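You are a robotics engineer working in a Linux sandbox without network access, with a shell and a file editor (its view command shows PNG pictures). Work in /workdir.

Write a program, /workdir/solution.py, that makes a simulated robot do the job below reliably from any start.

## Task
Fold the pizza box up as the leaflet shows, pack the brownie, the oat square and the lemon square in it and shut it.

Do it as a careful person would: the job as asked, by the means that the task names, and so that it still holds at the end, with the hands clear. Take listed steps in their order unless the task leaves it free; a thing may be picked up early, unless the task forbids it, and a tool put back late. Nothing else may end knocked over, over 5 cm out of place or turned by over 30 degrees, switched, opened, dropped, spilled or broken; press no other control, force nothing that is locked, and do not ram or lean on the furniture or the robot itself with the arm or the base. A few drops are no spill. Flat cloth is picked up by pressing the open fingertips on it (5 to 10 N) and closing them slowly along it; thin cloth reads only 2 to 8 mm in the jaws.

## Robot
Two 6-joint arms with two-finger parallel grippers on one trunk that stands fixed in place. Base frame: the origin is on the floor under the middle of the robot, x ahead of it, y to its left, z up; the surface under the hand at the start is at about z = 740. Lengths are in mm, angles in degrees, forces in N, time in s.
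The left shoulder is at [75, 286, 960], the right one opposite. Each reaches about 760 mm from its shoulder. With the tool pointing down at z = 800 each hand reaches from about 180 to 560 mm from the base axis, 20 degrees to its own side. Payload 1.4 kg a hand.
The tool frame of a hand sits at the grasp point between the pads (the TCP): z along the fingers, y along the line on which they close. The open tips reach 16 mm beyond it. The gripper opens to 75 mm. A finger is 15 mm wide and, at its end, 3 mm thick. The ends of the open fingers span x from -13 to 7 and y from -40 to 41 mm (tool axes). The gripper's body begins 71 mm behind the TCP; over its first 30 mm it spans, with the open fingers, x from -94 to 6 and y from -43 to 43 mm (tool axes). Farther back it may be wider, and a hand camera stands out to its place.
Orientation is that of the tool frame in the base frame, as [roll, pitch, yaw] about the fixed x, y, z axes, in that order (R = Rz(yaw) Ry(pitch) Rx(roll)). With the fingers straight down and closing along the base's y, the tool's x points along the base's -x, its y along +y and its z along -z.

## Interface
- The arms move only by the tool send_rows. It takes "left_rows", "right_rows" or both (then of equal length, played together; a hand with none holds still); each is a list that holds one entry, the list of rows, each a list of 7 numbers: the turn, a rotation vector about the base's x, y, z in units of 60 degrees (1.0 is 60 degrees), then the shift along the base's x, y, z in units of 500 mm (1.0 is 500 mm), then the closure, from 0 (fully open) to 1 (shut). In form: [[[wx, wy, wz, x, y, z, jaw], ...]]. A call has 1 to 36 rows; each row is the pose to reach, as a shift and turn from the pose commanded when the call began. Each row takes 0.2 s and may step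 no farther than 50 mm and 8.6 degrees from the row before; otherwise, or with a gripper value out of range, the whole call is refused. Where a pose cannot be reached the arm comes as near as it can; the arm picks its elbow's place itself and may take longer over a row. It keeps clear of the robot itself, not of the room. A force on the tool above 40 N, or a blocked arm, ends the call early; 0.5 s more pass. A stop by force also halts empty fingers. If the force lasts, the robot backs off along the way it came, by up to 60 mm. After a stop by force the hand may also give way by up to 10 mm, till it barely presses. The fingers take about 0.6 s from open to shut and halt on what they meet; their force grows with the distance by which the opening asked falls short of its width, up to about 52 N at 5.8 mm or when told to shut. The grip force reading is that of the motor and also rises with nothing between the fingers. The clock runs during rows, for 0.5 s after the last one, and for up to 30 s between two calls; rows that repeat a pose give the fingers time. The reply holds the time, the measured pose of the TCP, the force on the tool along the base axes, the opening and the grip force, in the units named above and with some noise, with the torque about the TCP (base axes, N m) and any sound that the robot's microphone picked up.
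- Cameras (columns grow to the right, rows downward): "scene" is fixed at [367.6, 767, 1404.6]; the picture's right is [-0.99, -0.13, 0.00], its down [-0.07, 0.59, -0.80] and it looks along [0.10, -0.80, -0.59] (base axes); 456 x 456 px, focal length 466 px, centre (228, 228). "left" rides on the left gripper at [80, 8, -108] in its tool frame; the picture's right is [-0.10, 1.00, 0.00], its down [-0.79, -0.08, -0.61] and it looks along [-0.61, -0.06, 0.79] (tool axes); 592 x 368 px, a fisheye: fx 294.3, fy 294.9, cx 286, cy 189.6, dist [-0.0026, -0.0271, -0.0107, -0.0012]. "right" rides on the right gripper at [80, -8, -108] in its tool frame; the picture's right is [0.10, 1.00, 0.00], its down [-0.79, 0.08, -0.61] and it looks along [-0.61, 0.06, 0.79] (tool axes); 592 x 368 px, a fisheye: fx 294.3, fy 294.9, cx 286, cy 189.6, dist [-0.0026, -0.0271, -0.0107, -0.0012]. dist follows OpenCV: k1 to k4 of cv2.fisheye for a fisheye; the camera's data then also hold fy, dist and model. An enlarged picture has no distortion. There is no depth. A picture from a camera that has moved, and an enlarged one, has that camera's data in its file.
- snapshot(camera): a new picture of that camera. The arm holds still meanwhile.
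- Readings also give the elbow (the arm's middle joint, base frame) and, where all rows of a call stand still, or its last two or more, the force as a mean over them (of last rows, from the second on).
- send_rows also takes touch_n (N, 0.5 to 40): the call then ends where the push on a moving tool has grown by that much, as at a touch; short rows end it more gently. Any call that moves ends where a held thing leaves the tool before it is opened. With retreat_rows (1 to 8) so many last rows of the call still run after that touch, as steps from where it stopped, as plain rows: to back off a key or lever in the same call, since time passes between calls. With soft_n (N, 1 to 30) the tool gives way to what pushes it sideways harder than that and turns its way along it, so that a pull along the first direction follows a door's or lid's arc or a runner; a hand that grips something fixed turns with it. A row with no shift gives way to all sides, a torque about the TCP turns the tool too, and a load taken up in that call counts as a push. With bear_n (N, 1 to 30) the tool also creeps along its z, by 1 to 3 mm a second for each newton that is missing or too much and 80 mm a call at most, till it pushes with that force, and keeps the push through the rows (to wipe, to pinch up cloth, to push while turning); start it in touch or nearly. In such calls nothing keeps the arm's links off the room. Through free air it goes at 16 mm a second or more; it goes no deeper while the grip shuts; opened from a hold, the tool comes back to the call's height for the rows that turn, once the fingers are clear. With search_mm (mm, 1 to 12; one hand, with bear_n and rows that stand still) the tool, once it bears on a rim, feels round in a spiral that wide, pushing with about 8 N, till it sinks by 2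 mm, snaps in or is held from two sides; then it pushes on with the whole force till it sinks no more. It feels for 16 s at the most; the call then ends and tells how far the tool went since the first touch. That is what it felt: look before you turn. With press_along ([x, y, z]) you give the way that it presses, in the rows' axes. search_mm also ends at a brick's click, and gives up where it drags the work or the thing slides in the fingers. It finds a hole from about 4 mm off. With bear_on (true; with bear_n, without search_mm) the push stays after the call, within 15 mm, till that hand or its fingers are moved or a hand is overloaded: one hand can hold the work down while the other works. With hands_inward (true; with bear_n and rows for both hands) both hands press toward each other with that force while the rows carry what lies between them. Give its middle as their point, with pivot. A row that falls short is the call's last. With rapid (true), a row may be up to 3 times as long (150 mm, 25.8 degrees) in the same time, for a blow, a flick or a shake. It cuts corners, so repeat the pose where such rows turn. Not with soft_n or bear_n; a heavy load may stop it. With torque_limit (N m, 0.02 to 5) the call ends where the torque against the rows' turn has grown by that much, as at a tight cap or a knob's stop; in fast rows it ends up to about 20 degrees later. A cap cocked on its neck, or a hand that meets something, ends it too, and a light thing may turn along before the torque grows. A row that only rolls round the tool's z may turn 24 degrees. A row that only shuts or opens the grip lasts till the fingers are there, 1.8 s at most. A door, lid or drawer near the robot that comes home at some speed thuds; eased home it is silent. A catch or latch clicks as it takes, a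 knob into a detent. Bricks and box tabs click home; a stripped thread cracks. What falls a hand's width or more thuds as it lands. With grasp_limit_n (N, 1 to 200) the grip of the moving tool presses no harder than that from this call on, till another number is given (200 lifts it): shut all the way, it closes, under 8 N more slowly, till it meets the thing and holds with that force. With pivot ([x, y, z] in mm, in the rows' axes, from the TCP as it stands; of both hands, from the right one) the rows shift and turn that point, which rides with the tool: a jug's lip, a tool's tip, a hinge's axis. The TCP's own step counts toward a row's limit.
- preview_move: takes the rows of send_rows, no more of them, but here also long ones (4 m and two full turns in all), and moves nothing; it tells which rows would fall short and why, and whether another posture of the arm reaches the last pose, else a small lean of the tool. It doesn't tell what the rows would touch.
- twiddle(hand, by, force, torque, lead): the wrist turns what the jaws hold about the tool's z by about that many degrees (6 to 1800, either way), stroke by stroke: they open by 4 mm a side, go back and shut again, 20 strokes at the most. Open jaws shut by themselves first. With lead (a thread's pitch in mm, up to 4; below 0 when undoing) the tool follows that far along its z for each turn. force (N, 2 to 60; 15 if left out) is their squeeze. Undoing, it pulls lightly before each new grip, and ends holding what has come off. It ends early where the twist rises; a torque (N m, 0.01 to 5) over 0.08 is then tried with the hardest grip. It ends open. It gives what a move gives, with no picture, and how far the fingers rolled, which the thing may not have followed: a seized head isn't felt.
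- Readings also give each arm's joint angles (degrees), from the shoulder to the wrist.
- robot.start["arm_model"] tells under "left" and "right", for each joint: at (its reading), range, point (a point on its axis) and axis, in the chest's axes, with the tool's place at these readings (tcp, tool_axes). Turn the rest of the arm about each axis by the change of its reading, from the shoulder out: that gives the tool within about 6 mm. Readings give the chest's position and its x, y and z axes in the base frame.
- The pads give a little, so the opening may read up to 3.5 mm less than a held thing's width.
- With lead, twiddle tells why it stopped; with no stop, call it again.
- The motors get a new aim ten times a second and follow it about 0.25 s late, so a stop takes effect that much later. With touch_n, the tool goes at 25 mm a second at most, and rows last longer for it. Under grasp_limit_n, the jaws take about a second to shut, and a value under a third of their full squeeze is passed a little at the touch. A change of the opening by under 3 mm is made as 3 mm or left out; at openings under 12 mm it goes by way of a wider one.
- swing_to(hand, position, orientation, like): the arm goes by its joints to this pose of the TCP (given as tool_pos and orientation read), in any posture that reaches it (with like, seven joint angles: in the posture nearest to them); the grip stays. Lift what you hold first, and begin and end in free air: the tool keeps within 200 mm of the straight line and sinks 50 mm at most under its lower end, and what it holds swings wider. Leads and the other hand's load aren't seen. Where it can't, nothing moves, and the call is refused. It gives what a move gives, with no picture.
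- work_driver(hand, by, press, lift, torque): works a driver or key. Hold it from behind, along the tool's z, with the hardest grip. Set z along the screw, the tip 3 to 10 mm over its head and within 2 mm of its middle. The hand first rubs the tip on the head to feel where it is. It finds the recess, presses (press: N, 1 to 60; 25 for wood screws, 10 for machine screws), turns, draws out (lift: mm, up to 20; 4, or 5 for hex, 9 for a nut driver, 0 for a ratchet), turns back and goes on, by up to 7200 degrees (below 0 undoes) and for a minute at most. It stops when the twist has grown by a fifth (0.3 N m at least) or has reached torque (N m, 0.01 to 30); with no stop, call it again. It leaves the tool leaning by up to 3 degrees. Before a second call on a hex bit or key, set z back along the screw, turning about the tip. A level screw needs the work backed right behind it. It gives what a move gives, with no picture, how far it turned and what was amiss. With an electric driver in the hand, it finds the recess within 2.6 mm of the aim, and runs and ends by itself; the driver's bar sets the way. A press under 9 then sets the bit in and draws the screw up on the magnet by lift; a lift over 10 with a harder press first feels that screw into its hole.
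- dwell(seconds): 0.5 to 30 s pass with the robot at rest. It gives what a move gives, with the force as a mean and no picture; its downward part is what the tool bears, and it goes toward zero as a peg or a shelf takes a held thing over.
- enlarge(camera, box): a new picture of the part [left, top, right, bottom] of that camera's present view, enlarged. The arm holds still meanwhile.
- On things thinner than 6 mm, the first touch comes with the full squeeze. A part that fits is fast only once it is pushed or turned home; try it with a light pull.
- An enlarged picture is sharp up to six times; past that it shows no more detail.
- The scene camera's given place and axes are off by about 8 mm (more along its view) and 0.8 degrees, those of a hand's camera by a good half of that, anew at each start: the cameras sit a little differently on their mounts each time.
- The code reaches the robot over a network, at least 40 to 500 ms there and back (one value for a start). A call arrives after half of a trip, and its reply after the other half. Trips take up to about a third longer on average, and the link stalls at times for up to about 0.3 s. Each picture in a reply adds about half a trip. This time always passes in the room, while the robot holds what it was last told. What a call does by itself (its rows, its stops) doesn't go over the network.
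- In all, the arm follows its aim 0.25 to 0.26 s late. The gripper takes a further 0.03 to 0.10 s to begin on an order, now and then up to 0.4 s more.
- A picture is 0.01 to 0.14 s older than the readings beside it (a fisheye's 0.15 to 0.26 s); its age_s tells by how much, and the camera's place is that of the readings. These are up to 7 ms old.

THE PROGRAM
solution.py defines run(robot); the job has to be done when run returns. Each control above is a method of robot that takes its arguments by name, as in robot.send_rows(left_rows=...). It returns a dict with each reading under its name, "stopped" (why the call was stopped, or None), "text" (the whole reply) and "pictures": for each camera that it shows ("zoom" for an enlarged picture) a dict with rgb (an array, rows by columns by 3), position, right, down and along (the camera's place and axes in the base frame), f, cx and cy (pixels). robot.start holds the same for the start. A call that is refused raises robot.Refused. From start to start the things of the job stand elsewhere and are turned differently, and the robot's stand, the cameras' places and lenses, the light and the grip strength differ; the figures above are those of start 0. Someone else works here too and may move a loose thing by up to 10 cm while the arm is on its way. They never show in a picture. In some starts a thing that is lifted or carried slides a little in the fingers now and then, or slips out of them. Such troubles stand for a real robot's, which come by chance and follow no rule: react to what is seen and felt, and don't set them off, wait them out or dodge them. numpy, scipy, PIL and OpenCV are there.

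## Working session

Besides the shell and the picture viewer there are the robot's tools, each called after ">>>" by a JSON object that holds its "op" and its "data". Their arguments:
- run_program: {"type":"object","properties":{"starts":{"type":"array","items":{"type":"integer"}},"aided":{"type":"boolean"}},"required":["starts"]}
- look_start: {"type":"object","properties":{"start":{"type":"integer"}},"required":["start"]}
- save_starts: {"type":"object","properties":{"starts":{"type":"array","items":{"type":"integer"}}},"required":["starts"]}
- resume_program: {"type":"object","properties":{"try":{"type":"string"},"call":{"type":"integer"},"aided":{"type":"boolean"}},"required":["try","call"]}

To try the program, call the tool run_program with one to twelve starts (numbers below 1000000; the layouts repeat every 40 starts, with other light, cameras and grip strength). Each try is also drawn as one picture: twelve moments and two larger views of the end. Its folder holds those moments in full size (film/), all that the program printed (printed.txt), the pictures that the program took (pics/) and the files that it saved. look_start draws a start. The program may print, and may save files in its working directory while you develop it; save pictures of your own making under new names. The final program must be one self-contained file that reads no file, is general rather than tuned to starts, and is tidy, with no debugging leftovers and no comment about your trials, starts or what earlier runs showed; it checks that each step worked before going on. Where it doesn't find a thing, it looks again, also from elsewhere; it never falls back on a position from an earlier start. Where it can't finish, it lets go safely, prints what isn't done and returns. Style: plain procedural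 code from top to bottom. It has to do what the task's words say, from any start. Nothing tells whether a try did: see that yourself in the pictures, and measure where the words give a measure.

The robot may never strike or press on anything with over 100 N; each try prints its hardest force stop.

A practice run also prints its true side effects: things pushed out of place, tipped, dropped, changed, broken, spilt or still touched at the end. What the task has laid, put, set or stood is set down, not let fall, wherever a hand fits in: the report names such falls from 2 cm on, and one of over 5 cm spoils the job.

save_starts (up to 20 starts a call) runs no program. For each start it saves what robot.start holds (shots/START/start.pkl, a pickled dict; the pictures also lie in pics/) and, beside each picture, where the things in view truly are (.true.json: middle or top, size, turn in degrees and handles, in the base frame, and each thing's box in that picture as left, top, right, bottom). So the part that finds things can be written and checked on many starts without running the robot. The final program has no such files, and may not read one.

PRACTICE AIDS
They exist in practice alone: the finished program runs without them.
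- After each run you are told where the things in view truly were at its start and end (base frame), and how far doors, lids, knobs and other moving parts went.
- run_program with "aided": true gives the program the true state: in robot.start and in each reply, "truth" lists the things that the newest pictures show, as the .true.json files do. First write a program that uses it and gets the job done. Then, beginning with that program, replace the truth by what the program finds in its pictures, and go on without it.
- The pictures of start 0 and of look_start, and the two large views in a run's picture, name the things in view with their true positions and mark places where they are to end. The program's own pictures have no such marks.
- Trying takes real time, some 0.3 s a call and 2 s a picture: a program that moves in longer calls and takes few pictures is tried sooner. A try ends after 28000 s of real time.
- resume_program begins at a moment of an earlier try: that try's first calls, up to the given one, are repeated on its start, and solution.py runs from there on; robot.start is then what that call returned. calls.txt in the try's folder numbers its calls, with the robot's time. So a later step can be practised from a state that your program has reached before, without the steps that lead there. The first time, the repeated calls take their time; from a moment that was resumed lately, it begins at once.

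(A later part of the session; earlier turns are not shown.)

```bash
cd /workdir && cat src/e_fold.py
```

```text
# ---------------------------------------------------------------- shifting the box and holding it down

def on_table(points):
    """How far behind the table's front edge these points of the box are."""
    return from_box(points)[..., 0].min() - S['edge']


def slide(places, low):
    """Poses in the box frame of a hand that slides the box through these places."""
    return [pose(to_box(c + R @ low['p']), S['place'][1].T @ R @ low['R'], low['w'], F=low['F']) for c, R in places]


def raised_sides():
    return [s for s, name in SIDE.items() if S['angles'][name + ' side'] > 50]


def drag_grips():
    """Ways to take hold of the box, each with its drawback: by a side wall, or by pressing on it while it is flat."""
    grips = []
    for s, y, tilt, spin in product(raised_sides(), (0, -30, 30), (0, 15, -15, 30, -30), (90, 270)):
        angle = S['angles'][SIDE[s] + ' side']
        grips.append((abs(tilt) / 5 + abs(y) / 15, pose([s * (76.5 + 27 * cosd(angle)), y, 1.5 + 27 * sind(angle)],
                      turn(Y_AXIS, s * (90 - angle)) @ leaning(tilt, 0, spin), 0, F=-2 * UP)))
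    return grips or [(abs(pitch) / 5 + abs(y - 70) / 15, pose([0, y, 3], turn(UP, spin) @ turn(Y_AXIS, pitch) @ DOWN, 66, F=-12 * UP))
                     for y, pitch, spin in product((20, 70, 170), (0, 20, -20), range(0, 360, 30))]


def drag(target):
    """Slide the box to a place, or part of the way there."""
    here = spot_of(S['place'])
    for part in (1, 0.5, 0.25):
        stops, plans = [placed(*(here + (target - here) * t)) for t in np.linspace(0, part, 4)], []
        for hand, (drawback, grip) in product(HANDS, drag_grips()):
            way = slide(stops, grip)
            above = [shifted(k, -55 * k['R'][:, 2], F=0 * UP, w=max(k['w'], 30)) for k in (way[0], way[-1])]
            score = min(merit(hand, way + above)[0], on_table([k['p'] for k in way]) - 0.4 * grip['w'], 30)
            if score > 0:
                score = min(score, merit(hand, [above[0], way[0]], [SIDE[s] + ' side' for s in raised_sides()])[0])
            plans.append((score - drawback, hand, way, above))
        score, hand, way, above = best_of(plans)
        if score > 5:
            break
    if score < -5:
        raise Setback('the box cannot be dragged')
    first, last, wide = way[0], way[-1], above[0]['w']
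    pull = np.zeros(3) if raised_sides() else 5 * (last['p'] - first['p']) / max(norm(last['p'] - first['p']), 8)
    park(OTHER[hand])
    approach(hand, above[0])
    work(hand, [shifted(first, -10 * first['R'][:, 2], F=0 * UP, w=wide), dict(first, F=0 * UP, w=wide), dict(first, n=5)],
         grasp_limit_n=200)
    if raised_sides() and not 1 < opening(hand) < 7:
        raise Setback('the side wall is not in the jaws')
    work(hand, [dict(k, F=k['F'] + pull) for k in way], step=10, swing=2)
    work(hand, [dict(last, n=2), dict(last, F=0 * UP, w=wide, n=4), above[1]])
    S['place'] = stops[-1]


def free_places(ideal):
    """Where the box is, and where it can be slid without touching anything, nearest to the ideal place first."""
    here, P = spot_of(S['place']), card_points(S['angles'])[::4]
    turns = np.arange(-24, 25, 12) + ideal[2] if raised_sides() else here[2:]
    spots = np.array(list(product(np.arange(-60, 91, 15) + ideal[0], np.arange(-120, 121, 15) + ideal[1], turns)))
    spots = np.vstack([here, spots[np.abs(spots - here).max(1) > 8]])
    gaps = []
    for t in np.linspace(0, 1, 6):
        at = here + t * (spots - here)
        Q = P[:, :2] @ inverse(turn(UP, at[:, 2]))[:, :2, :2] + at[:, None, :2]
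        gaps.append(np.min([Q[..., 0] - 136] + [on_map(distances, Q) + 99 * (TABLE + P[:, 2] > top + 8)
                                                for distances, top in S['things']], (0, 2)))
    free = (np.min(gaps, 0) >= min(gaps[0][0] - 2, 8)) & (gaps[-1] >= 14)
    free[0] = gaps[0][0] > 2 or not free.any()
    cost = norm((spots - ideal) * [1, 0.5, 2.2]) * (np.arange(len(spots)) > 0) - (np.arange(len(spots)) == 0)
    return spots[free][cost[free].argsort()]


def arrange(ideal, planner, *arguments):
    """Plan a step, after sliding the box to a place that suits it, if need be."""
    for enough in (13, 8, 6, 4, 2, None):
        place, plans = S['place'], []
        for spot in free_places(np.array(ideal, float))[:60] if enough else [spot_of(place)]:
            S['place'] = placed(*spot)
            here = norm(spot - spot_of(place)) < 1
            plan = planner(*arguments)
            plans.append((plan[0] + 4 * here, here, spot, plan))
            if plan[0] > (enough or 0 if here else 17 - len(plans) / 5):
                break
        S['place'] = place
        _, here, spot, plan = best_of(plans)
        if plan[0] < (enough or 0) - 5 and len(plans) > 1:
            here, spot = False, plans[1][2]
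        if here and plan[0] > 0:
            return plan[1:]
        if here:
            break
        attempt(drag, spot)
        look()
    raise Unfinished('the arms do not reach the box')


def holds(hand, spots, press, turns=LEANS):
    """Ways to press on the box with shut fingers at one of the spots: score, spot, turn and balls."""
    turns, spots = np.tile(turns, (len(spots), 1, 1)), np.repeat(spots, len(turns), 0)
    c, R = from_box(spots), S['place'][1] @ turns
    Q, margin = backward(hand, c - R @ TIP, R)
    usable = (margin > 6) & ((c[:, 0] > S['edge'] + 15) | (press == 0))
    spots, turns, c, Q, margin = (v[usable] for v in (spots, turns, c, Q, margin))
    B, aimed = balls(hand, Q, 0), aimed_balls(hand, Q, 0, overshoot(hand, Q, c, -press * UP))
    score = np.min([(margin - 3) * 3, room(B) * 2, off_body(hand, aimed) * 2], 0)
    for lift in (0, 25, 50):
        score[score > 10] = np.minimum(score[score > 10], 3 * off_card(B[score > 10] + lift * UP))
    return [v[score > 10] for v in (score, spots, turns, B, aimed)]


def best_hold(options, other):
    """The hold that keeps best clear of the other arm."""
    score, spots, turns, B, aimed = options
    if other is None or not len(score):
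        return -99, None
    gap = np.minimum(apart(B, other), apart(aimed, other)) - 15
    total = np.minimum(np.minimum(score, gap), 36) + 0.02 * (np.minimum(score, 60) + np.minimum(gap, 60))
    return total.max(), pose(spots[total.argmax()], turns[total.argmax()], 0)


def hold_down(hand, hold, press):
    park(OTHER[hand])
    approach(hand, shifted(hold, 65 * UP))
    work(hand, [shifted(hold, 10 * UP), hold, dict(hold, F=-press * UP)], grasp_limit_n=20)


def range_of(name, low, high, step=2):
    return [{name: angle} for angle in range(low, high + 1, step)]


# ---------------------------------------------------------------- sides, wings and the lid's flap

# Each of them: the middle of its crease, its length, the least and the best angle for it to rest at, and its last fold.
FLAPS = {'left side': ((-76.5, 0), 45.4, 85, 87.5, 168), 'right side': ((76.5, 0), 45.4, 85, 87.5, 168),
         'left lid wing': ((-72, 215), 37.8, 48, 57, 115), 'right lid wing': ((72, 215), 37.8, 48, 57, 115),
         'lid flap': ((0, 280.4), 38.1, 89, 103, 173)}


def flap_grip(name, side, pitch, shift):
    """How a hand stands astride a flap: `side` tells which finger is the inner one."""
    inward = -np.array([*PANELS[name][2], 0.0])
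    R = np.array([np.cross(inward * side, -UP), inward * side, -UP]).T @ turn(Y_AXIS, pitch)
    return dict(crease=np.array([*FLAPS[name][0], 1.5]) + shift * np.cross(UP, inward), inward=inward,
                length=FLAPS[name][1], side=side, R=R, heel=-4 * np.sign(pitch), soft='lid' in name,
                narrowest=22 * ('wing' in name))


def astride(g, a, z, tilt, span, w, press=0, along=0, finger=1, n=0):
    """The inner fingertip (finger -1: the outer) a inside the crease and z over it; a tilt lifts the outer one."""
    return pose(g['crease'] + a * g['inward'] + z * UP, turn(np.cross(UP, g['inward']), tilt) @ g['R'], w,
                (g['heel'], finger * g['side'] * (span / 2 + 1), 14), along * g['inward'] - press * UP, n)


def ratchet(hand, g, start, slope, squeeze):
    """With one finger on the crease, take the flap's edge on the other and tilt it up, a little more each time."""
    L, wide = g['length'], g['length'] + 13
    tilts = [tilt for tilt in (32, 45, 48, 51, 54, 57) if tilt < 40 or merit(hand, [astride(g, 6, 1.5, tilt, L, L, 17)])[0] > 0]
    tilts = (tilts[:3] + tilts[3:][-1:] * g['soft'])[sum(start > angle for angle in (12, 20, 30)):] or tilts[-1:]
    both = astride(g, 6 - wide / 2, 0, -3.4, wide, wide, 18, finger=0)
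    approach(hand, astride(g, 7, 60, 6, wide, wide))
    work(hand, [astride(g, 7, 12, -3.4, wide, wide), dict(both, F=0 * UP, n=2), both], wait=1, grasp_limit_n=20)
    felt = rotvec(S['place'][1].T @ forward(hand, true_joints(hand))[1] @ both['R'].T) @ np.cross(UP, g['inward'])
    level = np.clip(np.degrees(felt), -4, 4) - slope
    work(hand, [astride(g, 7, 1.5, level, wide, wide, 17, 2, n=2), astride(g, 1 + 6 * (start > 30), 1.5, level, L, L - 1, 17, 1, n=4)], wait=1)
    for tilt in tilts:
        a = 3 if tilt < 50 else 8
        work(hand, [astride(g, a - 1, 1.5, level, L, g['narrowest'], 17, 2)], wait=5, grasp_limit_n=squeeze)
        span = opening(hand)
        work(hand, [astride(g, a, 1.5, tilt, span, g['narrowest'], 17, 2 * (tilt < 40))], swing=5)
        slipped = opening(hand) < max(span - 9, 0.63 * L)
        work(hand, [astride(g, a, 1.5, tilt, wide, wide, 17, n=3)])
        if slipped or tilt == tilts[-1]:
            break
        work(hand, [astride(g, 3 + 5 * (tilt > 46), 1.5, level, wide, wide, 17)])
    work(hand, [astride(g, a, 1.5, tilt - 10, wide, wide, 5), astride(g, 15, 10, 10, wide, wide),
                astride(g, 25, 20, 2, 75, 75, n=3), astride(g, 25, 60, 2, 75, 75)])


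def stroke_way(g, start, end, top=42, press=17):
    """Fold a raised flap over with the outer finger while the inner one holds the box down.

    The ways: lifting the flap's edge on the pad, folding it on once the edge can slide there, and going back.
    """
    L = g['length']
    a = min(68 - L * cosd(start), L + 11)

    def point(angle, r):
        return np.array([-r * cosd(angle) - 1.5 * sind(angle), r * sind(angle) - 1.5 * cosd(angle)])

    def polar(v):
        return norm(v), np.degrees(np.arctan2(v[1], -v[0]))

    last = min(end, 90 + top)
    (d0, e0), (d1, e1) = polar(point(start, L) - [a, 1.5]), polar(point(last, L) - [a, 1.5])
    first_depth, last_depth = d0 * sind(e0 - 2), max(8, d1 * sind(e1 - top))
    lift, fold = [astride(g, a, 55, 2, 75, 75), astride(g, a, 10, 2, 75, 75), astride(g, a, 1.5, 2, 75, 75, n=2),
                  astride(g, a, 1.5, 2, 75, 75, press)], []
    for t in np.linspace(0, 1, int((last - start) / 6) + 1):
        angle, depth = start + t * (last - start), first_depth + t * (last_depth - first_depth)
        d, e = polar(point(angle, L) - [a, 1.5])
        w, tilt = np.sqrt(d * d - depth * depth) - 1, min(top, e - np.degrees(np.arcsin(depth / d)))
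        (lift if angle - tilt < 64 else fold).append(astride(g, a, 1.5, tilt, w, w, press, 3))
    for i, angle in enumerate(np.linspace(last, end, int((end - last) / 4) + 1)[1:]):
        tip = point(angle, L - last_depth)
        d, e = polar(tip - [a, 3])
        w, tilt = d - 2, min(top, e)
        fold.append(astride(g, *tip, tilt, w, w, min(22, press + (angle - last) / 1.5), 7 * (180 - angle) / 45, -1, 1 if i else 3))
    back = [astride(g, a, 1.5, b, v, v, 12, n=1) for b, v in np.linspace([tilt, w], [top, 75], 7)]
    return lift, fold, ([astride(g, a, 1.5, tilt, w, w, 12)] + back[1:]
                        + [astride(g, a, 1.5, top, 75, 75), astride(g, a, 45, top - 10, 75, 75)])


def stroke(hand, g, start, end, dwell=0):
    lift, fold, back = stroke_way(g, start, end)
    approach(hand, lift[0])
    work(hand, lift[1:], swing=5, grasp_limit_n=8 if g['soft'] else 11)
    work(hand, fold, wait=1 + int(5 * dwell), swing=3, grasp_limit_n=30)
    work(hand, back)


def firmness(hand, waypoint):
    """How hard the arm can press there, before its joints give way too far."""
    Q, point = backward(hand, *tool_poses(on_box([waypoint])))[0], from_box([waypoint['p']])
    return norm(overshoot(hand, Q, point, -30 * UP))[0] / norm(overshoot(hand, Q, point, -UP))[0]


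def plan_flap(name, tilt, stroking):
    """A grip in which the hand can tilt that far, and stroke the flap over if need be."""
    plans, (L, _, _, end) = [(-99,)], FLAPS[name][1:]
    for pitch, shift, side in product((0, 12, -12, 24, -24), (0, -14, 14, -25, 25), (1, -1)):
        oddity = abs(pitch) / 3 + abs(shift) / 9
        if 24 - oddity > best_of(plans)[0]:
            g = flap_grip(name, side, pitch, shift)
            lift, fold, back = stroke_way(g, 70, end)
            way = [astride(g, 7, 60, 6, L + 13, L + 13), astride(g, 7, 1.5, -5, L + 13, L + 13, 17),
                   astride(g, 6, 1.5, tilt, L, L, 17)] + ((lift + fold)[::-4] + back[-3::2]) * stroking
            for hand in HANDS:
                score = min(merit(hand, way, descendants([name]))[0], on_table([k['p'] for k in way]) - 15, 24)
                if tilt < 40 and score > 0:
                    score = min(score, 2.5 * (firmness(hand, way[2]) - 10))
                plans.append((score - oddity, hand, g))
    return best_of(plans)


def fold_flap(name, ideal):
    """Fold a flap beyond its angle, in stages, until it springs back to that angle. A fold that is held sets further."""
    (least, best, end), grips = FLAPS[name][2:], cycle([(3.8, 10), (3.2, 13), (4.6, 10), (3.8, 8), (5.2, 13)])
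    wing, soft, ears = 'wing' in name, 'lid' in name, descendants([name])[1:]
    for n in range(14):
        start = S['angles'][name]
        stroking = start >= (30 if not soft else 47 if n % 3 else 41)
        hand, g = arrange(ideal, plan_flap, name, 32 if wing and start < 8 else 48 + 3 * soft, stroking or not wing)
        park(OTHER[hand])
        if not stroking:
            attempt(ratchet, hand, g, start, *next(grips))
        elif start < 66 and end > 140:
            attempt(stroke, hand, g, start, 115 if start < 50 else 140)
        else:
            end += 2 * attempt(stroke, hand, g, start, min(end, 175), np.clip((best - max(start + 1.5, 85.6)) / 0.7, 0, 10))
        over = np.clip(min(start + 22, best) + 22, 55, 122)
        look([range_of(name, -4, min(int(start) + 74, 110 if soft else 96))] + [range_of(ear, -30, 0, 10) for ear in ears * int(start > 50)],
             [cosd(over) * np.array([*PANELS[name][2], 0]) + sind(over) * UP])
        if S['angles'][name] > least - max(n - 6, 0):
            return
    raise Unfinished('the %s does not stay folded' % name)


# ---------------------------------------------------------------- the ears

def ear_name(sx, sy):
    return SIDE[sx] + (' front ear' if sy < 0 else ' back ear')


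def push_way(sx, twist, slant):
    """Push a front ear square with the shut fingers, which turn along by `twist`; and the way back.

    The tips lead, low down and rising, so that the side wall is not pushed over and the ear's corner clears the creases.
    """
    lean, start = cosd(S['angles'][SIDE[sx] + ' side']), min(S['angles'][ear_name(sx, -1)], 0) - 22

    def at(e, up=0, push=1):
        out, ahead = np.array([-sx * sind(e), -cosd(e), 0]), np.array([-sx * cosd(e), sind(e), 0])
        spin = np.clip(e, min(twist, 45), twist)
        R = turn(np.cross(ahead, UP), 12 + slant * max(sind(e - spin), 0)) @ leaning(0, 0, 90 - sx * spin)
        hinge = np.array([sx * (76.5 + 15 * lean), -78.25, np.interp(e, [0, 30, 105], [11, 14, 27]) + 42 * lean * max(sind(e), 0)])
        return pose(hinge + 44 * out - np.interp(e - spin, [-50, 0, 30, 60], [9, 5, 8, 13]) * ahead + up * UP, R, 0,
                    F=push * np.interp(e, [0, 20, 100], [0, 1, 2.6]) * ahead)

    return [at(start, 55), at(start)] + [at(e) for e in np.arange(100, start, -9)[::-1]] + [
        at(80, 0, 0), at(55, 0, 0), at(30, 0, 0), at(30, 50, 0)]


def ear_way(sx, sy, start, pitch, end):
    """Sweep an ear round with the inner finger and pinch it against its side wall; and how to let it go."""
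    def at(e, up=0):
        z = np.interp(e, [25, 100, 140], [13, 26, 23])
        edge = 7 + (43 - z) * np.tan(np.radians(pitch)) if sy > 0 else 6 + (41 - z) * np.tan(np.radians(41 - pitch))
        lean = cosd(S['angles'][SIDE[sx] + ' side']) * np.interp(e, [98, 124], [1, -0.2])
        r, wall = np.interp(e, [20, 70, 110, 150], [43, 37, 37, 43]), 76.5 + 30 * lean
        inner = wall - r * sind(e) + 1.5 * cosd(e) + 5 * np.clip(3 * cosd(e), 0, 1)
        w = max(wall + 1.5 + np.interp(e, [98, 124], [18, 0]) - inner, 13)
        push = np.interp(e, [start + 16, start + 50, 110, 135], [0, 2, 2.5, 0]) * np.array([-sx * cosd(e), -sy * sind(e), 0])
        y = 78.25 + r * cosd(e) + 1.5 * sind(e) + edge
        return pose([sx * (inner + w / 2), sy * y, z + r * lean * max(sind(e), 0) + up],
                    leaning(pitch, sx * np.interp(e, [25, 75], [12, 0]), 90), w, F=push)

    start = min(start - 16 - 8 * (start < 16), 55)
    sweep = [at(start, 52), at(start)] + [at(e) for e in np.arange(end, start, -8)[::-1]]
    outer, side = sweep[-1]['p'] + [6.5 * sx, 0, 0], np.sign(sx * sweep[-1]['R'][0, 1])
    return sweep, [pose(outer + [sx * out, 0, up], leaning(pitch, sx * (w - 13) / 5, 90), w, (0, side * w / 2, 14), n=n)
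                   for w, out, up, n in [(w, 0, 0, 1) for w in range(20, 64, 7)] + [(68, 2, 0, 2), (68, 2, 45, 0)]]


def plan_ear(sx, sy):
    spots = [(-sx * x, -sy * y, 3) for x, y in product((0, 20, 38), (45, 68) if sy < 0 else (45, 108))]
    start, plans = S['angles'][ear_name(sx, sy)], [(-99,)]
    pushes = [(push_way(sx, twist, slant), (80 - twist) / 12 + (12 - slant) / 5)
              for twist, slant in product((80, 60, 45, 32), (12, 0))] if sy < 0 and start < 35 else []
    for hand in HANDS:
        own = [(*merit(hand, sweep[::2] + release[-2:]), pitch) for pitch in (0, 10, 20)
               for sweep, release in [ear_way(sx, sy, 40 if pushes else start, pitch, 166)]]
        if best_of(own)[0] > max(best_of(plans)[0], 0):
            options, first = holds(OTHER[hand], spots, 22), [(99, [], [])]
            if pushes:
                first = [(min(score, 36) - oddity, B, way) for way, oddity in pushes for score, B in [merit(hand, way[::3])]]
            ease, before, push = best_of(first)
            for score, B, pitch in own:
                if min(ease, score) > 0:
                    clear, hold = best_hold(options, np.array([*before, *B]))
                    plans.append((min(min(score, 36) - (pitch / 10 if sy > 0 else (20 - pitch) / 8), clear, ease),
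                                  hand, push, pitch, hold))
    return best_of(plans)


def sweep_ear(sx, sy, end, hand, push, pitch, hold):
    hold_down(OTHER[hand], hold, 22)
    sweep, release = ear_way(sx, sy, 40 if push else S['angles'][ear_name(sx, sy)], pitch, end)
    approach(hand, (push + sweep)[0])
    if push:
        work(hand, push[1:-4])
        work(hand, push[-4:])
    work(hand, sweep[not push:-5], grasp_limit_n=200)
    work(hand, sweep[-5:], wait=1)
    work(hand, release)
    park(hand)
    lift_off(OTHER[hand])


def fold_ear(sx, sy, ideal):
    name = ear_name(sx, sy)
    for end in (166, 168, 170, 172, 172):
        attempt(sweep_ear, sx, sy, end, *arrange(ideal, plan_ear, sx, sy))
        look([range_of(name, -30, 110), range_of(SIDE[sx] + ' side', 60, 94), range_of(name, -30, 110)])
        if S['angles'][name] > 82:
            return
    raise Unfinished('the %s does not stay folded' % name)


# ---------------------------------------------------------------- the front wall

FRONT = [{'front wall': a, 'wall top': min(share * b, 52), 'inner wall': b - min(share * b, 52)}
         for a in range(0, 67, 3) for b in range(0, 131, 5) for share in (0.4, 0.9)[:1 + (b > 20)] if b < 3 * a - 30 or b < 6]
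FRONT.append({name: LATCHED[name] for name in FRONT[0]})


def tip_way(sx, lean, cam, angle=45):
    """Clamp a side wall, tip the tray onto its front strip, so that the table bends that, and set it down."""
    R = leaning(-lean, 0, 90 * cam)
    grip, hinge = np.array([78 * sx, -15, 20]), np.array([0, -81.6, 0])

    def at(a, press):
        return pose(hinge + turn(X_AXIS, a) @ (grip - hinge), turn(X_AXIS, a) @ R, 0, F=-press * UP)

    up = [at(a, 4) for a in np.linspace(0, angle, 7)[1:]]
    return ([pose(grip + 65 * UP, R, 45), pose(grip, R, 45), pose(grip, R, 0, n=5)], up,
            up[-2::-1] + [at(0, 0), pose(grip, R, 35, n=3), pose(grip + 65 * UP, R, 35)])


def plan_tip():
    plans = []
    for hand, sx, lean, cam in product(HANDS, SIDE, (5, 12, 18), (1, -1)):
        ways = tip_way(sx, lean, cam)
        score = min(merit(hand, ways[0] + ways[1])[0], on_table([0, -115, 0]), 30)
        plans.append((score - abs(lean - 15) / 5 - 4 * (cam < 0), hand, ways))
    return best_of(plans)


def tip_tray(hand, ways):
    park(OTHER[hand])
    approach(hand, ways[0][0])
    work(hand, ways[0][1:], grasp_limit_n=200)
    if not 1 < opening(hand) < 6:
        raise Setback('the side wall is not in the jaws')
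    work(hand, ways[1], swing=4)
    work(hand, ways[2], swing=4)


def strip_point(front, top, r):
    """(y, z) on the outer face of the inner wall, r from its crease, with the front wall and the top folded so far."""
    def along(a):
        return np.array([-cosd(a), sind(a)])

    return [-81.6, 1.5] + 47 * along(front) + 6.7 * along(front + top / 2) + r * along(front + top) + 1.5 * along(front + top - 90)


def roll_way(pitch, x, tilt):
    """For the right hand: raise the front strip, push it up and over the ears, and fold the inner wall down."""
    R, front = leaning(0, pitch), S['angles']['front wall']
    top = S['angles']['wall top'] + S['angles']['inner wall']

    def at(y, z, w, finger, F=(0, 0), n=0, tilt=0):
        return pose([x, y, z], turn(X_AXIS, tilt) @ R, w, (4, -finger * w / 2, 14), (0, *F), n)

    def against(a, b):
        return strip_point(a, b, 46) - [0, 14] if a + b < 90 else strip_point(a, b, 32)

    rise = []
    if front < 32:
        y, z = against(front, top)
        rise = [at(y - 12, z + 55, 70, -1), at(y - 12, max(z, 4), 70, -1), at(y, max(z, 4), 70, -1, (2.5, 0))]
        for a in np.linspace(front, 86, 9)[1:]:
            rise.append(at(*against(a, top + 0.35 * (a - front)), np.interp(a, [25, 60], [70, 45]), -1,
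                           (np.interp(a, [20, 90], [3, 3.5]), np.interp(a, [20, 70], [1.5, 0]))))
        rise += [at(*against(65, 18), 45, -1), at(*against(42, 6), 45, -1), at(*against(42, 6) + [0, 55], 45, -1)]
        front, top = 42, 6
    arc = []
    if front + top < 128:
        last = max(top, 24)
        over = [at(*against(front, top) + [-14, 55], 4, 1, n=4), at(*against(front, top) + [-14, 0], 4, 1)]
        over += [at(*against(front + t * (86 - front), top + t * (last - top)) - [5, 0], w, 1, (f, 0))
                 for t, w, f in ((0.27, 8, 1), (0.54, 24, 2), (0.79, 40, 3), (1, 56, 4))]
        arc = [at(*strip_point(np.interp(b, [60, 100], [88, 82]), b, 32) - [4 * cosd(b), 0], 62, 1,
                  np.array([cosd(b - 8), -sind(b - 8)]) * (4.5 + b / 22)) for b in range(15, 111, 5)]
    else:
        y, z = strip_point(front, 0, -13)
        over = [at(y - 14, z + 70, 70, -1, tilt=tilt), at(y - 14, z, 70, -1, tilt=tilt)]
        over += [at(*strip_point(a, 0, -13), 66, -1, ((a - front) / 7, 0), tilt=tilt) for a in np.linspace(front, 88, 4)]
        over += [at(-84, 42, 46, -1, (5, 0), tilt=tilt - 5), at(-84, 42, 46, -1, (4, 0), tilt=14)]
    down = [at(*strip_point(np.interp(b, [100, 148], [82 if arc else 90, 90]), b, 32), min(w, over[-1]['w']),
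               1, (-g, -f), 2) for b, w, g, f in
            ((112, 62, 2, 9), (124, 56, 3, 9), (136, 42, 2, 8), (148, 30, 0, 7), (160, 21, 0, 5), (172, 14, 0, 4), (180, 8, 0, 3))]
    return rise + over, arc, down


def plan_roll():
    plans, bent = [(-99,)], sum(map(S['angles'].get, FRONT[0])) >= 128
    for s, hand in SIDE.items():
        own = []
        for pitch, x, tilt in product((10, 22, 35), (10, 35), (35, 24, 16) if bent else [35]):
            over, arc, down = ways = [sided(s, way) for way in roll_way(pitch, x, tilt)]
            own.append((*merit(hand, over + arc[::4] + down), ways, (35 - pitch) / 10 + (35 - x) / 20 + (35 - tilt) / 3))
        if best_of(own)[0] > best_of(plans)[0]:
            floor = holds(OTHER[hand], [(x * s, y, 3) for x in (-35, -20, 0, 20) for y in (10, 30, 50)], 20)
            wall = holds(OTHER[hand], [(-48 * s, -75.5, 66)], 30, LEANS[(abs(LEANS[:, 0, 1]) > 0.8) & (LEANS[:, 2, 2] < -0.85)])
            for score, B, ways, oddity in own:
                if score > 0:
                    (clear, hold), (free, seat) = best_hold(floor, B[-18::2]), best_hold(wall, B[-1:])
                    plans.append((min(score, clear, free + 4, 30) - oddity, hand, ways, hold, seat))
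    return best_of(plans)


def bend_strip(hand, arc):
    """Lead the strip along its arc, harder where it stays behind. A finger that ran ahead of it would slide down it."""
    more, before = 1, -9
    while arc:
        gaps = norm([k['p'] for k in arc] - to_box(touching(hand)))
        at = max(gaps.argmin(), before)
        if at >= len(arc) - 4:
            return
        more, before = more + 0.2 * (at <= before), at
        if more > 2.1 or gaps[at] > 24:
            raise Setback('the inner wall does not bend over')
        work(hand, [dict(arc[at + 3], F=more * arc[at + 3]['F'], n=2)])


def roll_over(hand, ways, hold, seat):
    """Roll the inner wall over the ears, pinch the double wall and press it down till its tabs click home."""
    holder, (over, arc, down), clicks = OTHER[hand], ways, S['clicks']
    hold_down(holder, hold, 20)
    approach(hand, over[0])
    work(hand, over[1:], grasp_limit_n=200)
    bend_strip(hand, arc)
    work(hand, down)
    work(hand, [dict(down[-1], w=0, n=6)], grasp_limit_n=8)
    if not 7 < opening(hand) < 14:
        raise Setback('the inner wall is not down')
    lift_off(holder)
    travel(holder, on_box([shifted(seat, 30 * UP)])[0])
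    seat = shifted(seat, -14 * UP)
    with suppress(Setback):
        work(holder, [seat] + [dict(seat, F=-press * UP, n=3) for press in (8, 15, 22, 29)], wait=5)
        for w, press in ((0, 15), (16, 0)):
            if S['clicks'] < clicks + 2:
                work(hand, [dict(down[-1], w=w, F=-press * UP, n=5)], wait=8)
    lift_off(holder, 50)
    park(holder)
    lift_off(hand, w=35)


def fold_front(ideal):
    clicks, seated = S['clicks'], 0
    for _ in range(9):
        if S['angles']['front wall'] < 9:
            attempt(tip_tray, *arrange(ideal, plan_tip))
        else:
            seated += attempt(roll_over, *arrange(ideal, plan_roll))
        if S['clicks'] >= clicks + 2:
            S['angles'].update(LATCHED)
            return look()
        look([FRONT], slanted(32, (0, 180)))
        if seated > 3 and S['angles']['inner wall'] == LATCHED['inner wall']:
            return
    raise Unfinished('the front wall does not lock')
```

```bash
cd /workdir && cat src/f_pack.py src/g_run.py
```

```text
# ---------------------------------------------------------------- the back wall and the lid

LID = [{'back wall': a, 'lid': b} for a in range(0, 91, 6) for b in range(0, 93, 4) if b < 2 * a + 5]
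WINGS = {s: name + ' lid wing' for s, name in SIDE.items()}


def along(a):
    return np.array([0, cosd(a), sind(a)])


def lid_point(back, lid, r):
    return np.array([0, 81.6, 1.5]) + 47.3 * along(back) + r * along(back + lid)


def lid_angle():
    return S['angles']['back wall'] + S['angles']['lid']


def peg(back, lid, x, push=0, gap=0):
    """For the right hand: its shut fingers reach in from the side and lie against the lid's outer face."""
    inward = along(back + lid + 90)
    slope, yaw = np.interp(back + lid, [40, 80, 163], [10, 0, 50]), np.interp(back + lid, [50, 95], [15, 0])
    R = turn(UP, -yaw) @ leaning(0, 90 - slope, 90)
    edge = (72 - x) * (R[:, 2] @ inward / R[0, 2] + 0.3 * abs(R[:, 1] @ inward)) + 7 * abs(R[:, 0] @ inward)
    return pose(lid_point(back, lid, 112) + x * X_AXIS - (max(4, edge) + 1.5 + gap) * inward, R, 0, F=push * inward)


def peg_sweep(back, lid, end, x):
    totals = np.linspace(back + lid, end, 9)
    backs = np.minimum(back + 0.9 * (totals - totals[0]), 90)
    return [peg(a, total - a, x, min((total - totals[0]) / 30, 2)) for a, total in zip(backs, totals)]


def clamp(tip, pitch, w=0, up=0, press=0, n=0):
    """For the left hand: the front wall is in its jaws, and the box is tipped up about its front edge."""
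    hinge = np.array([0, -83, 0])
    return pose(hinge + turn(X_AXIS, tip) @ ([-14, -78.2, 32] - hinge) + up * UP, leaning(tip, -pitch), w, F=-press * UP, n=n)


def plan_raise():
    plans, sweep = [], peg_sweep(23, 18, 118, 45)
    for (s, hand), pitch in product(SIDE.items(), (27, 18)):
        pegs = sided(s, [shifted(sweep[0], 58 * X_AXIS)] + sweep)
        clamps = sided(s, [clamp(0, pitch, 30, 70), clamp(0, pitch, 30), clamp(0, pitch, n=5), clamp(22, pitch, press=2),
                           clamp(0, pitch, press=5), clamp(0, pitch, 30, n=3)])
        (score, B), (holding, H) = merit(hand, pegs), merit(OTHER[hand], clamps)
        score = min(score, holding, on_table([0, -90, 0]), 30)
        if score > 0:
            score = min(score, apart(B, H[2:4]).min() - 15)
        plans.append((score - (27 - pitch) / 3, hand, pegs, clamps))
    return best_of(plans)


def sweep_lid(hand, pegs, clamps):
    """Tip the box so that a hand gets under the lid, and swing the lid past the upright and back."""
    holder = OTHER[hand]
    park(hand)
    approach(holder, clamps[0])
    work(holder, clamps[1:3], grasp_limit_n=200)
    if not 6 < opening(holder) < 13:
        raise Setback('the front wall is not in the jaws')
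    work(holder, clamps[3:4], swing=4)
    travel(hand, on_box(pegs)[0])
    work(hand, pegs[1:2])
    work(holder, clamps[4:5], swing=4)
    for i in range(2, len(pegs), 2):
        work(hand, pegs[i:i + 2])
        if norm(pushing(hand)) > 8:
            break
    work(hand, [dict(k, F=0 * UP) for k in pegs[i::-1]])
    work(holder, [clamps[5], clamps[0]])
    S['angles'].update({'back wall': 44, 'lid': 6})


def raise_lid(ideal):
    for _ in range(4):
        attempt(sweep_lid, *arrange(ideal, plan_raise))
        look([LID], slanted(25))
        if lid_angle() > 38:
            return
    raise Unfinished('the lid does not stay up')


def lid_path(totals):
    """How back wall and lid share these angles, and the force on the wings that takes them there.

    The box is light. It stays in its place because the wrists turn the lid along till it is upright,
    and because the hands then push down along it.
    """
    def sag(a, b):
        lid = 7.3 * cosd(a + b) - 0.7 * sind(a + b)
        return np.array([lid + 4.7 * cosd(a), 0.6 * lid])

    rest, backs, path = np.array([S['angles']['back wall'], S['angles']['lid']]), np.arange(0, 89, 0.25), []
    for total in totals:
        folds, shove = np.array([backs, total - backs]), np.interp(total, [62, 80, 108, 132], [0, 4, 4, 0])
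        moments = [[6.5], [10.5]] * (np.minimum(folds - (rest + sag(*rest))[:, None], 0.4 * folds + 10) + sag(*folds))
        moments += np.interp(total, [min(rest.sum(), 54), 55, 84, 104], [0, -50, -50, 70])
        push = (moments[1] - 20 * shove) / 114
        i = abs(moments[0] - moments[1] - 47.3 * (push * cosd(folds[1]) - shove * sind(folds[1]))).argmin()
        path.append((*folds[:, i], push[i] * along(total + 90) - shove * along(total)))
    return path


def on_wing(s, tilt, lean, w, wing, back, lid, force=0, gap=0):
    """The outer finger against a wing's edge or face, with the push that holds the wing at this angle."""
    depth = 37.8 * sind(min(wing, 90)) - 21
    by_edge, by_tip = 37.8 * cosd(wing) - 21 * np.tan(np.radians(lean)), depth * cosd(wing) / sind(wing)
    push = max(wing - min(S['angles'][WINGS[s]], 61), 0) / np.interp(by_tip - by_edge, [-2, 2], [8, 5.1])
    tip = lid_point(back, lid, 114) + depth * along(back + lid + 90) + s * (74 + max(by_edge, by_tip) + gap) * X_AXIS
    return pose(tip, leaning(tilt, s * lean, 90), w, (0, -s * w / 2, 14), force / 2 - s * push * X_AXIS, 1)


def drawn_back(hand, k):
    """The way back along the fingers, as far as the arm reaches."""
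    way = [shifted(k, -by * k['R'][:, 2], F=0 * UP, n=8) for by in (8, 20, 35, 50, 70)]
    return [way[0], way[max(np.cumprod(backward(hand, *tool_poses(way))[1] > 1).sum() - 1, 0)]]


def wing_way(s, lean, first, last, path):
    """Come to a wing, squeeze it in and swing the lid down by it, with the hand tilted so far at first and at last.

    The inner finger leans away from the lid's flap, passes round it and ends on top of the lid, where it does the pushing.
    """
    back, lid, rest = (S['angles'][name] for name in ('back wall', 'lid', WINGS[s]))
    away, start = min(back + lid + 6, 62), min(back + lid, 83)
    beside = dict(on_wing(s, away, 18, 36, rest, back, lid, gap=14), n=0)
    stages = np.array([(away, 18, rest), (away, 18, (rest + 76) / 2), (away, 18, 76), (first, lean, 96)])
    way = [on_wing(s, tilt, leant, 36, wing, back, lid) for tilt, leant, wing in np.array(
        [np.interp(range(-3, 25), [0, 4, 8, 20], column) for column in stages.T]).T]
    for a, b, force in path:
        tilt = np.interp(a + b, [start, 84, 92, 155], [first, *[min(first + 1.15 * (84 - start), 80)] * 2, last])
        snug = 19.5 / max(-cosd(a + b - tilt), 0.1) / sind(lean)
        w = np.interp(a + b - tilt, [min(back + lid - first + 8, 40), 48, 115, 140], [36, 66, 66, min(snug, 66)])
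        way.append(on_wing(s, tilt, lean, w, 96, a, b, force))
    return [shifted(beside, 45 * along(away + 90)), beside], way + way[-1:] * 4


def plan_wings():
    options, path = {hand: [] for hand in HANDS}, lid_path(np.linspace(lid_angle(), 158.5, 44))
    for (s, hand), lean, first, last in product(SIDE.items(), (58, 50), (33, 42), (18, 0)):
        coming, way = wing_way(s, lean, first, last, path)
        score, B = merit(hand, coming + way[3::8] + [shifted(way[-1], -70 * way[-1]['R'][:, 2], F=0 * UP)])
        options[hand].append((min(score, 30) - (58 - lean) / 2 - (first - 15 - last) / 6, B, (coming, way)))
    (a, A, left), (b, B, right) = best_of(options['left']), best_of(options['right'])
    gap = min(apart(A[i], B[i]).min() for i in range(3, 11)) if min(a, b) > 0 else 0
    return min(a, b, gap, on_table([0, -130, 0])), {'left': left, 'right': right}


def swing_lid(least, ways):
    """Both hands squeeze the wings in and take the lid down by them, till they rub inside the side walls."""
    for hand in HANDS:
        park(hand)
    for hand in HANDS:
        approach(hand, ways[hand][0][0])
    move_hands({hand: on_box(ways[hand][0][1:]) for hand in HANDS}, grasp_limit_n=10)
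    more = least
    for i in range(0, len(ways['left'][1]), 4):
        step = {hand: on_box([dict(k, F=k['F'] - s * more * X_AXIS) for k in ways[hand][1][i:i + 4]]) for s, hand in SIDE.items()}
        move_hands(step)
        left, right = (to_box(step[hand][-1]['p']) - to_box(touching(hand)) for hand in HANDS)
        if max(abs(left[2]), abs(right[2]), abs(right[0] - left[0])) > 20 or (i > 24 and right[0] - left[0] > 10):
            break
        more = np.clip(more + 0.15 * (left[0] - right[0]) * (i > 4), least, 5)
    else:
        S['angles'].update({'back wall': 89, 'lid': 71})
    move_hands({hand: drawn_back(hand, way[-1]) for hand, way in step.items()})


def plan_press():
    plans, edge, pointing = [(-99,)], LEANS[:, :, 0], LEANS[:, :, 2]
    on_lid = lid_point(S['angles']['back wall'], S['angles']['lid'], 112) + 9 * UP
    for s, hand in SIDE.items():
        presses = holds(OTHER[hand], [on_lid - 14 * s * X_AXIS], 12, LEANS[(pointing[:, 2] < -0.85) & (s * pointing[:, 0] > 0)])
        score, spots, turns, B, _ = holds(hand, [(10 * s, -88, 77)], 0, LEANS[(pointing[:, 1] > 0.4) & (edge[:, 1] > -0.3)])
        for i in (-score).argsort()[:20]:
            clear, press = best_hold(presses, B[i] + [[[0]], [[35]]] * S['place'][1][:, 1])
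            plans.append((min(score[i], clear, 22) + 5 * turns[i, 1, 2], hand, pose(spots[i], turns[i], 0), press))
    return best_of(plans)


def press_lid(hand, nudge, press):
    """One hand presses the lid down, while the other holds its flap in, so that this passes behind the front wall."""
    def pressing(total, force):
        return dict(press, p=lid_point(89, total - 89, 112) + [press['p'][0], 0, 2], F=-force * UP, n=4)

    def down_to(total):
        return to_box(fingertips(holder))[2] < pressing(total, 0)['p'][2]

    holder, above = OTHER[hand], shifted(nudge, [0, -15, 40])
    park(hand)
    approach(holder, shifted(press, 45 * UP))
    work(holder, [press, pressing(lid_angle(), 3.5)], grasp_limit_n=20)
    for force in np.arange(3.5, 14, 1.5):
        if not down_to(160.5):
            work(holder, [pressing(161, force)])
    work(holder, [pressing(max(lid_angle(), 161), 3.5)])
    travel(hand, on_box([above])[0])
    work(hand, [nudge, shifted(nudge, [0, 22, -2], F=np.array([0, 2.5, 1]), n=6)], wait=1)
    for force in (7, 11):
        if not down_to(169):
            work(holder, [pressing(171, force)])
    work(hand, [shifted(nudge, 4 * Y_AXIS, n=4), above])
    if down_to(169):
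        work(holder, [dict(pressing(180, 13), n=8)], wait=3)
        S['angles'].update({'back wall': 89, 'lid': 91})
    park(hand)
    lift_off(holder)


def shut_lid(ideal):
    rest, least = {wing: max(S['angles'][wing], 52) for wing in WINGS.values()}, -1
    for _ in range(8):
        pressed = lid_angle() > 146
        if pressed:
            attempt(press_lid, *arrange(ideal, plan_press))
        else:
            least += attempt(swing_lid, min(least, 2), *arrange(ideal, plan_wings))
        look([[dict(k, **{wing: 89 if sum(k.values()) > 140 else rest[wing] for wing in rest})
               for k in LID if pressed or sum(k.values()) < 170],
              [{'lid flap': angle} for angle in (S['angles']['lid flap'], 45, 20)]], slanted(40, range(180, 361, 30)))
        if S['angles']['lid flap'] < 60:
            raise Unfinished("the lid's flap is bent outward")
        if pressed and lid_angle() > 175:
            return
    raise Unfinished('the lid does not stay shut')


# ---------------------------------------------------------------- the cakes

CAKE = 42.0
CAKE_SPOTS = [(0, -26), (-36, 32), (36, 32)]
CAKE_BLUES = {'brownie': (-0.29, 0.14), 'oat square': (-0.57, -0.21), 'lemon square': (-1.24, -0.49)}


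def squareness(view, P):
    """For each turn, how much each point of a level grid looks like the middle of a cake's top; and whether it is seen.

    Such a top is mottled, has the colour of one of the cakes, and has four straight edges round it.
    """
    eye = camera(view)
    U = project(view['lens'], eye, P)
    tint = cv2.remap(view['tint'], U.astype('f4'), None, cv2.INTER_LINEAR).astype('f4')
    seen = in_picture(U) & ~behind_arms(view['arms'], eye[0], P.reshape(-1, 3)).reshape(U.shape[:2])
    seen = cv2.blur(seen.astype('f4'), (27, 27)) > 0.9
    shades = cv2.GaussianBlur(tint[..., :2] + tint[..., 2:], (0, 0), 1)
    xx, xy, yy = (cv2.Sobel(shades, -1, a, 2 - a) / 4 for a in range(3))
    specks = cv2.blur(np.clip((-(xx + yy) / 2 - 1.2 * np.hypot((xx - yy) / 2, xy)) / 0.005 - 0.7, 0, 1).max(2), (11, 11))
    mottle = np.prod([np.roll(specks, shift, (0, 1)) for shift in product((-5, 5), repeat=2)], 0) ** 0.25
    red, blue = cv2.split(cv2.blur(tint[..., :2], (4, 4)))
    even = np.max([cv2.blur(((red > 0.22) & (low < blue) & (blue < high)).astype('f4'), (21, 21))
                   for low, high in CAKE_BLUES.values()], 0)
    inside = cv2.blur(cv2.dilate(np.clip(6 * even - 4.3, 0, 1) * np.clip(10 * mottle, 0, 1), np.ones((5, 5))), (5, 5))
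    scores, middle = [], (len(P) - 1) / 2
    for yaw in range(0, 90, 6):
        M, sides = cv2.getRotationMatrix2D((middle, middle), -yaw, 1), 1
        turned = cv2.warpAffine(tint * np.float32([2, 1.5, 1]), M, seen.shape, borderMode=cv2.BORDER_REPLICATE)
        slopes = [(v * v).sum(2) for v in np.gradient(turned, axis=(0, 1))]
        for axis, kernel in enumerate(((22, 2), (2, 22))):
            change = cv2.blur(np.maximum(slopes[axis] - 5 * slopes[1 - axis], 0) / (sum(slopes) + 0.015 ** 2), kernel) + 0.03
            sides = sides * np.roll(change, 15, axis) * np.roll(change, -15, axis)
        scores.append(cv2.warpAffine(sides ** 0.25, M, seen.shape, flags=cv2.INTER_LINEAR | cv2.WARP_INVERSE_MAP))
    return seen * inside * np.array(scores), seen


def cakes_in(views, middle, radius, heights):
    """The cakes round a spot whose tops are at one of these heights: the middle of each top and its turn, surest first."""
    axis, scores, found = np.arange(-radius, radius + 1, 1.5), [], []
    P = np.array([np.dstack(np.meshgrid(middle[0] + axis, middle[1] + axis, [TABLE + z], indexing='ij')) for z in heights])
    if not views:
        return []
    for level in P:
        score, seen = (sum(part) for part in zip(*[squareness(view, level) for view in views]))
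        scores.append(score / np.maximum(seen, min(len(views), 1.5)))
    yaws, scores = 6 * np.argmax(scores, 1), np.max(scores, 1)
    while scores.max() > 0.3:
        best = np.unravel_index(scores.argmax(), scores.shape)
        found.append((P[best], yaws[best]))
        scores[norm((P - P[best])[..., :2]) < 36] = 0
    return found


def views_on(hand, target, radius, count):
    """Pictures of a spot from different sides."""
    points = target + radius * turn(UP, np.arange(0, 360, 15)) @ X_AXIS
    attempt(park, OTHER[hand])
    Q, origins, seen = viewpoints(hand, target, 190 + 0.7 * radius, points)
    p, R = forward(hand, Q)
    eyes, score, views = p + R @ S['cameras'][hand][1][0], seen.mean(1) - 0.02 * abs(off_by(origins, [UP]) - 22), []
    for _ in range(min(count, len(Q))):
        best = (score - 0.1 * abs(Q - S[hand]['aim']).max(1)).argmax()
        attempt(lambda: views.append(go_and_see(hand, Q[best])))
        score -= np.exp(-norm(eyes - eyes[best]) / 90)
    return views


def in_box(p):
    return abs(to_box(p)[:2]).max() < 75


def loose_cakes(offset):
    """The cakes on the board or on the table, to the right of the box."""
    middle = np.array([430, min(S['place'][0][1] - 300, -160), TABLE + 31]) + offset
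    cakes = cakes_in(views_on('right', middle, 200 - norm(offset) / 2, 4), middle, 290, (31, 19))
    return [cake for cake in cakes if not in_box(cake[0])]


def packed_cakes(hand):
    """Where the cakes are that can be seen in the box, on its floor or on one another."""
    cakes = cakes_in(views_on(hand, from_box([0, 0, 22]), 60, 2), S['place'][0], 110, (22, 41))
    return [to_box(p)[:2] for p, _ in cakes if in_box(p)]


def cake_spot():
    """A free spot on the box's floor or, if there is none, on top of another cake."""
    spots = np.array(CAKE_SPOTS + list(product(range(-42, 43, 14), range(-26, 39, 8))), float)
    for other in S['packed'][:2]:
        spots = spots[(abs(spots - other) > [50, 53]).any(1)]
    return (spots[0], 5.5) if len(spots) else (np.clip(S['packed'][0], [-42, -26], [42, 38]), 24.5)


def plan_cake(cake, cakes):
    plans, local, (spot, z) = [(-99,)], to_box(cake[0] - 15.5 * UP), cake_spot()
    others = np.array([to_box(p) for p, _ in cakes if p is not cake[0]] + [999 * UP])
    for (s, hand), pitch, quarter in product(SIDE.items(), (15, 25, 35, 45), range(4)):
        spin, level = cake[1] - yaw_of(S['place'][1]) + 90 * quarter, leaning(0, s * pitch, 90 + 90 * s)
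        held, halfway = turn(UP, spin) @ level, turn(UP, ((spin + 180) % 360 - 180) / 2) @ level
        gate, low = np.array([np.clip(local[0], -125, 125), spot[1], 75]), 53 if abs(local[0]) > 170 else 75
        taking = [pose(local + 50 * UP, held, 75), pose(local + 8 * UP, held, 70), pose(local, held, 70)]
        carrying = [pose([*local[:2], low], held, 0), pose([*(local + gate)[:2] / 2, low], halfway, 0), pose(gate, level, 0),
                    pose([*spot, 73], level, 0), pose([*spot, z], level, 0)]
        way = [shifted(k, (47.5 - local[2]) * UP) for k in taking] + [shifted(k, 8 * UP, w=CAKE) for k in carrying]
        Q, margin, _, aimed = reach(hand, on_box(taking + carrying))
        gap = min(norm(others - local - 15.5 * UP - 38 * side * held[:, 1]).min() for side in SIDE) - 30
        score = min(4 * margin.min(), 2 * off_body(hand, aimed).min(), 3 * gap, merit(hand, way, ())[0], 30)
        plans.append((score - 99 * (abs(np.diff(Q[:, 5])).max() > 2) - abs(pitch - 22) / 5 - 2 * abs(Q[0, 5] - Q[-1, 5]),
                      hand, cake, taking, carrying))
    return best_of(plans)


def holding_cake(hand):
    return CAKE - 12 < opening(hand) < CAKE + 7


def carry(hand, way, **options):
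    if holding_cake(hand):
        work(hand, way, **options)
    if not holding_cake(hand):
        raise Setback('no cake is in the jaws')


def lower(hand, low):
    """Lower a cake in small steps till it rests, for it may have slid down in the fingers. Gives the last waypoint."""
    lags = []
    for up in (19, 14, 10, 6.5, 3, 0):
        step = shifted(low, up * UP, n=2 * bool(lags))
        carry(hand, [step])
        lags.append(to_box(fingertips(hand))[2] - step['p'][2])
        if lags[-1] > min(lags) + 3.5:
            break
    return step


def pack_cake(hand, cake, taking, carrying):
    """Take a cake with a light grip and set it down in the box. If the way there is barred, set it down where it was."""
    park(OTHER[hand])
    travel(hand, on_box(taking)[0], wait=1)
    shifts = [(p - cake[0]) @ S['place'][1] for p, yaw in cakes_in([snapshot(hand)], cake[0], 60, [cake[0][2] - TABLE])
              if norm(p - cake[0]) < 14 and abs((yaw - cake[1] + 45) % 90 - 45) < 15]
    if not shifts and all(norm(p - cake[0]) > 8 for p in S['doubted']):
        S['doubted'].append(cake[0])
        raise Setback('the cake has moved')
    taking = [shifted(k, sum(shifts)) for k in taking]
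    work(hand, taking[1:])
    work(hand, [dict(taking[-1], w=0, n=2)], grasp_limit_n=4, wait=6)
    try:
        carry(hand, carrying[:-1], wait=1)
        glance(hand)
        resting = lower(hand, carrying[-1])
    except Setback:
        if holding_cake(hand):
            p, R = forward(hand, S[hand]['aim'])
            work(hand, [pose([*to_box(p + R @ TIP)[:2], 75], S['place'][1].T @ R, 0), shifted(taking[0], 10 * UP, w=0)])
            lower(hand, dict(taking[-1], w=0))
        raise
    S['packed'].insert(0, resting['p'][:2])
    work(hand, [dict(resting, w=55, n=3), dict(carrying[-2], w=55)])


def pack_cakes(ideal):
    S['packed'], S['doubted'], seen = [], [], []
    for n, offset in enumerate(np.array([(0, 0, 0), (0, 0, 0), (-110, 90, 0), (0, 0, 0), (130, 0, 0), (-60, -130, 0)] * 2)):
        cakes = loose_cakes(offset)[:3 - len(seen)]
        cakes.sort(key=lambda cake: norm(cake[0] - S['place'][0]))
        look([LID], slanted(25))
        if not cakes and len(S['packed']) >= 3 and n > 1:
            return
        for i, cake in enumerate(cakes):
            if not attempt(pack_cake, *arrange(ideal, plan_cake, cake, cakes[i:])):
                break
        seen = packed_cakes(HANDS[n % 2 - 1])
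        if len(seen) >= 3:
            return look([LID], slanted(25))
        S['packed'] = seen + [p for p in S['packed'] if all(norm(p - other) > 25 for other in seen)]
    raise Unfinished('only %d of the cakes are seen in the box' % len(seen))


# ---------------------------------------------------------------- the job

def station(x, nearest, farthest=1000, sideways=(60, 150), yaw=-90):
    """A good place for the box: about x ahead of the robot, and within these distances of the table's edge."""
    return np.clip(x, S['edge'] + nearest, S['edge'] + farthest), np.clip(S['place'][0][1], *sideways), yaw


def fold_sides():
    for name in SIDE.values():
        fold_flap(name + ' side', station(400, 140, 235))


def fold_ears():
    for sy, sx in product(SIDE, SIDE):
        fold_ear(sx, sy, station(400, 140, 240, (70, 130), -99))


def fold_front_wall():
    fold_front(station(400, 140, sideways=(100, 150)))


def fold_lid_flaps():
    for name in ('lid flap', 'right lid wing', 'left lid wing'):
        fold_flap(name, station(255, -20, sideways=(130, 250)))


STEPS = [('finding the box', survey), ('folding the sides up', fold_sides), ('folding the ears in', fold_ears),
         ('locking the front wall', fold_front_wall), ("creasing the lid's wings and flap", fold_lid_flaps),
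         ('raising the back wall and the lid', lambda: raise_lid(station(365, 100))),
         ('packing the cakes', lambda: pack_cakes(station(365, 100))),
         ('shutting the lid', lambda: shut_lid(station(365, 150)))]


def run(robot):
    S.update(robot=robot, reply=robot.start, errors={hand: ERRORS for hand in HANDS}, things=[], clicks=0, margin=6,
             angles={name: 0 for name in PANELS}, place=placed(360, 130, -90), alarm=0)
    for hand in HANDS:
        take_over(hand, 75)
    for n, (_, step) in enumerate(STEPS):
        try:
            step()
        except Unfinished as reason:
            print('Stopped because %s. Not done: %s.' % (reason, ', '.join(name for name, _ in STEPS[n:])))
            break
    recover()
    for hand in HANDS:
        attempt(park, hand)
```

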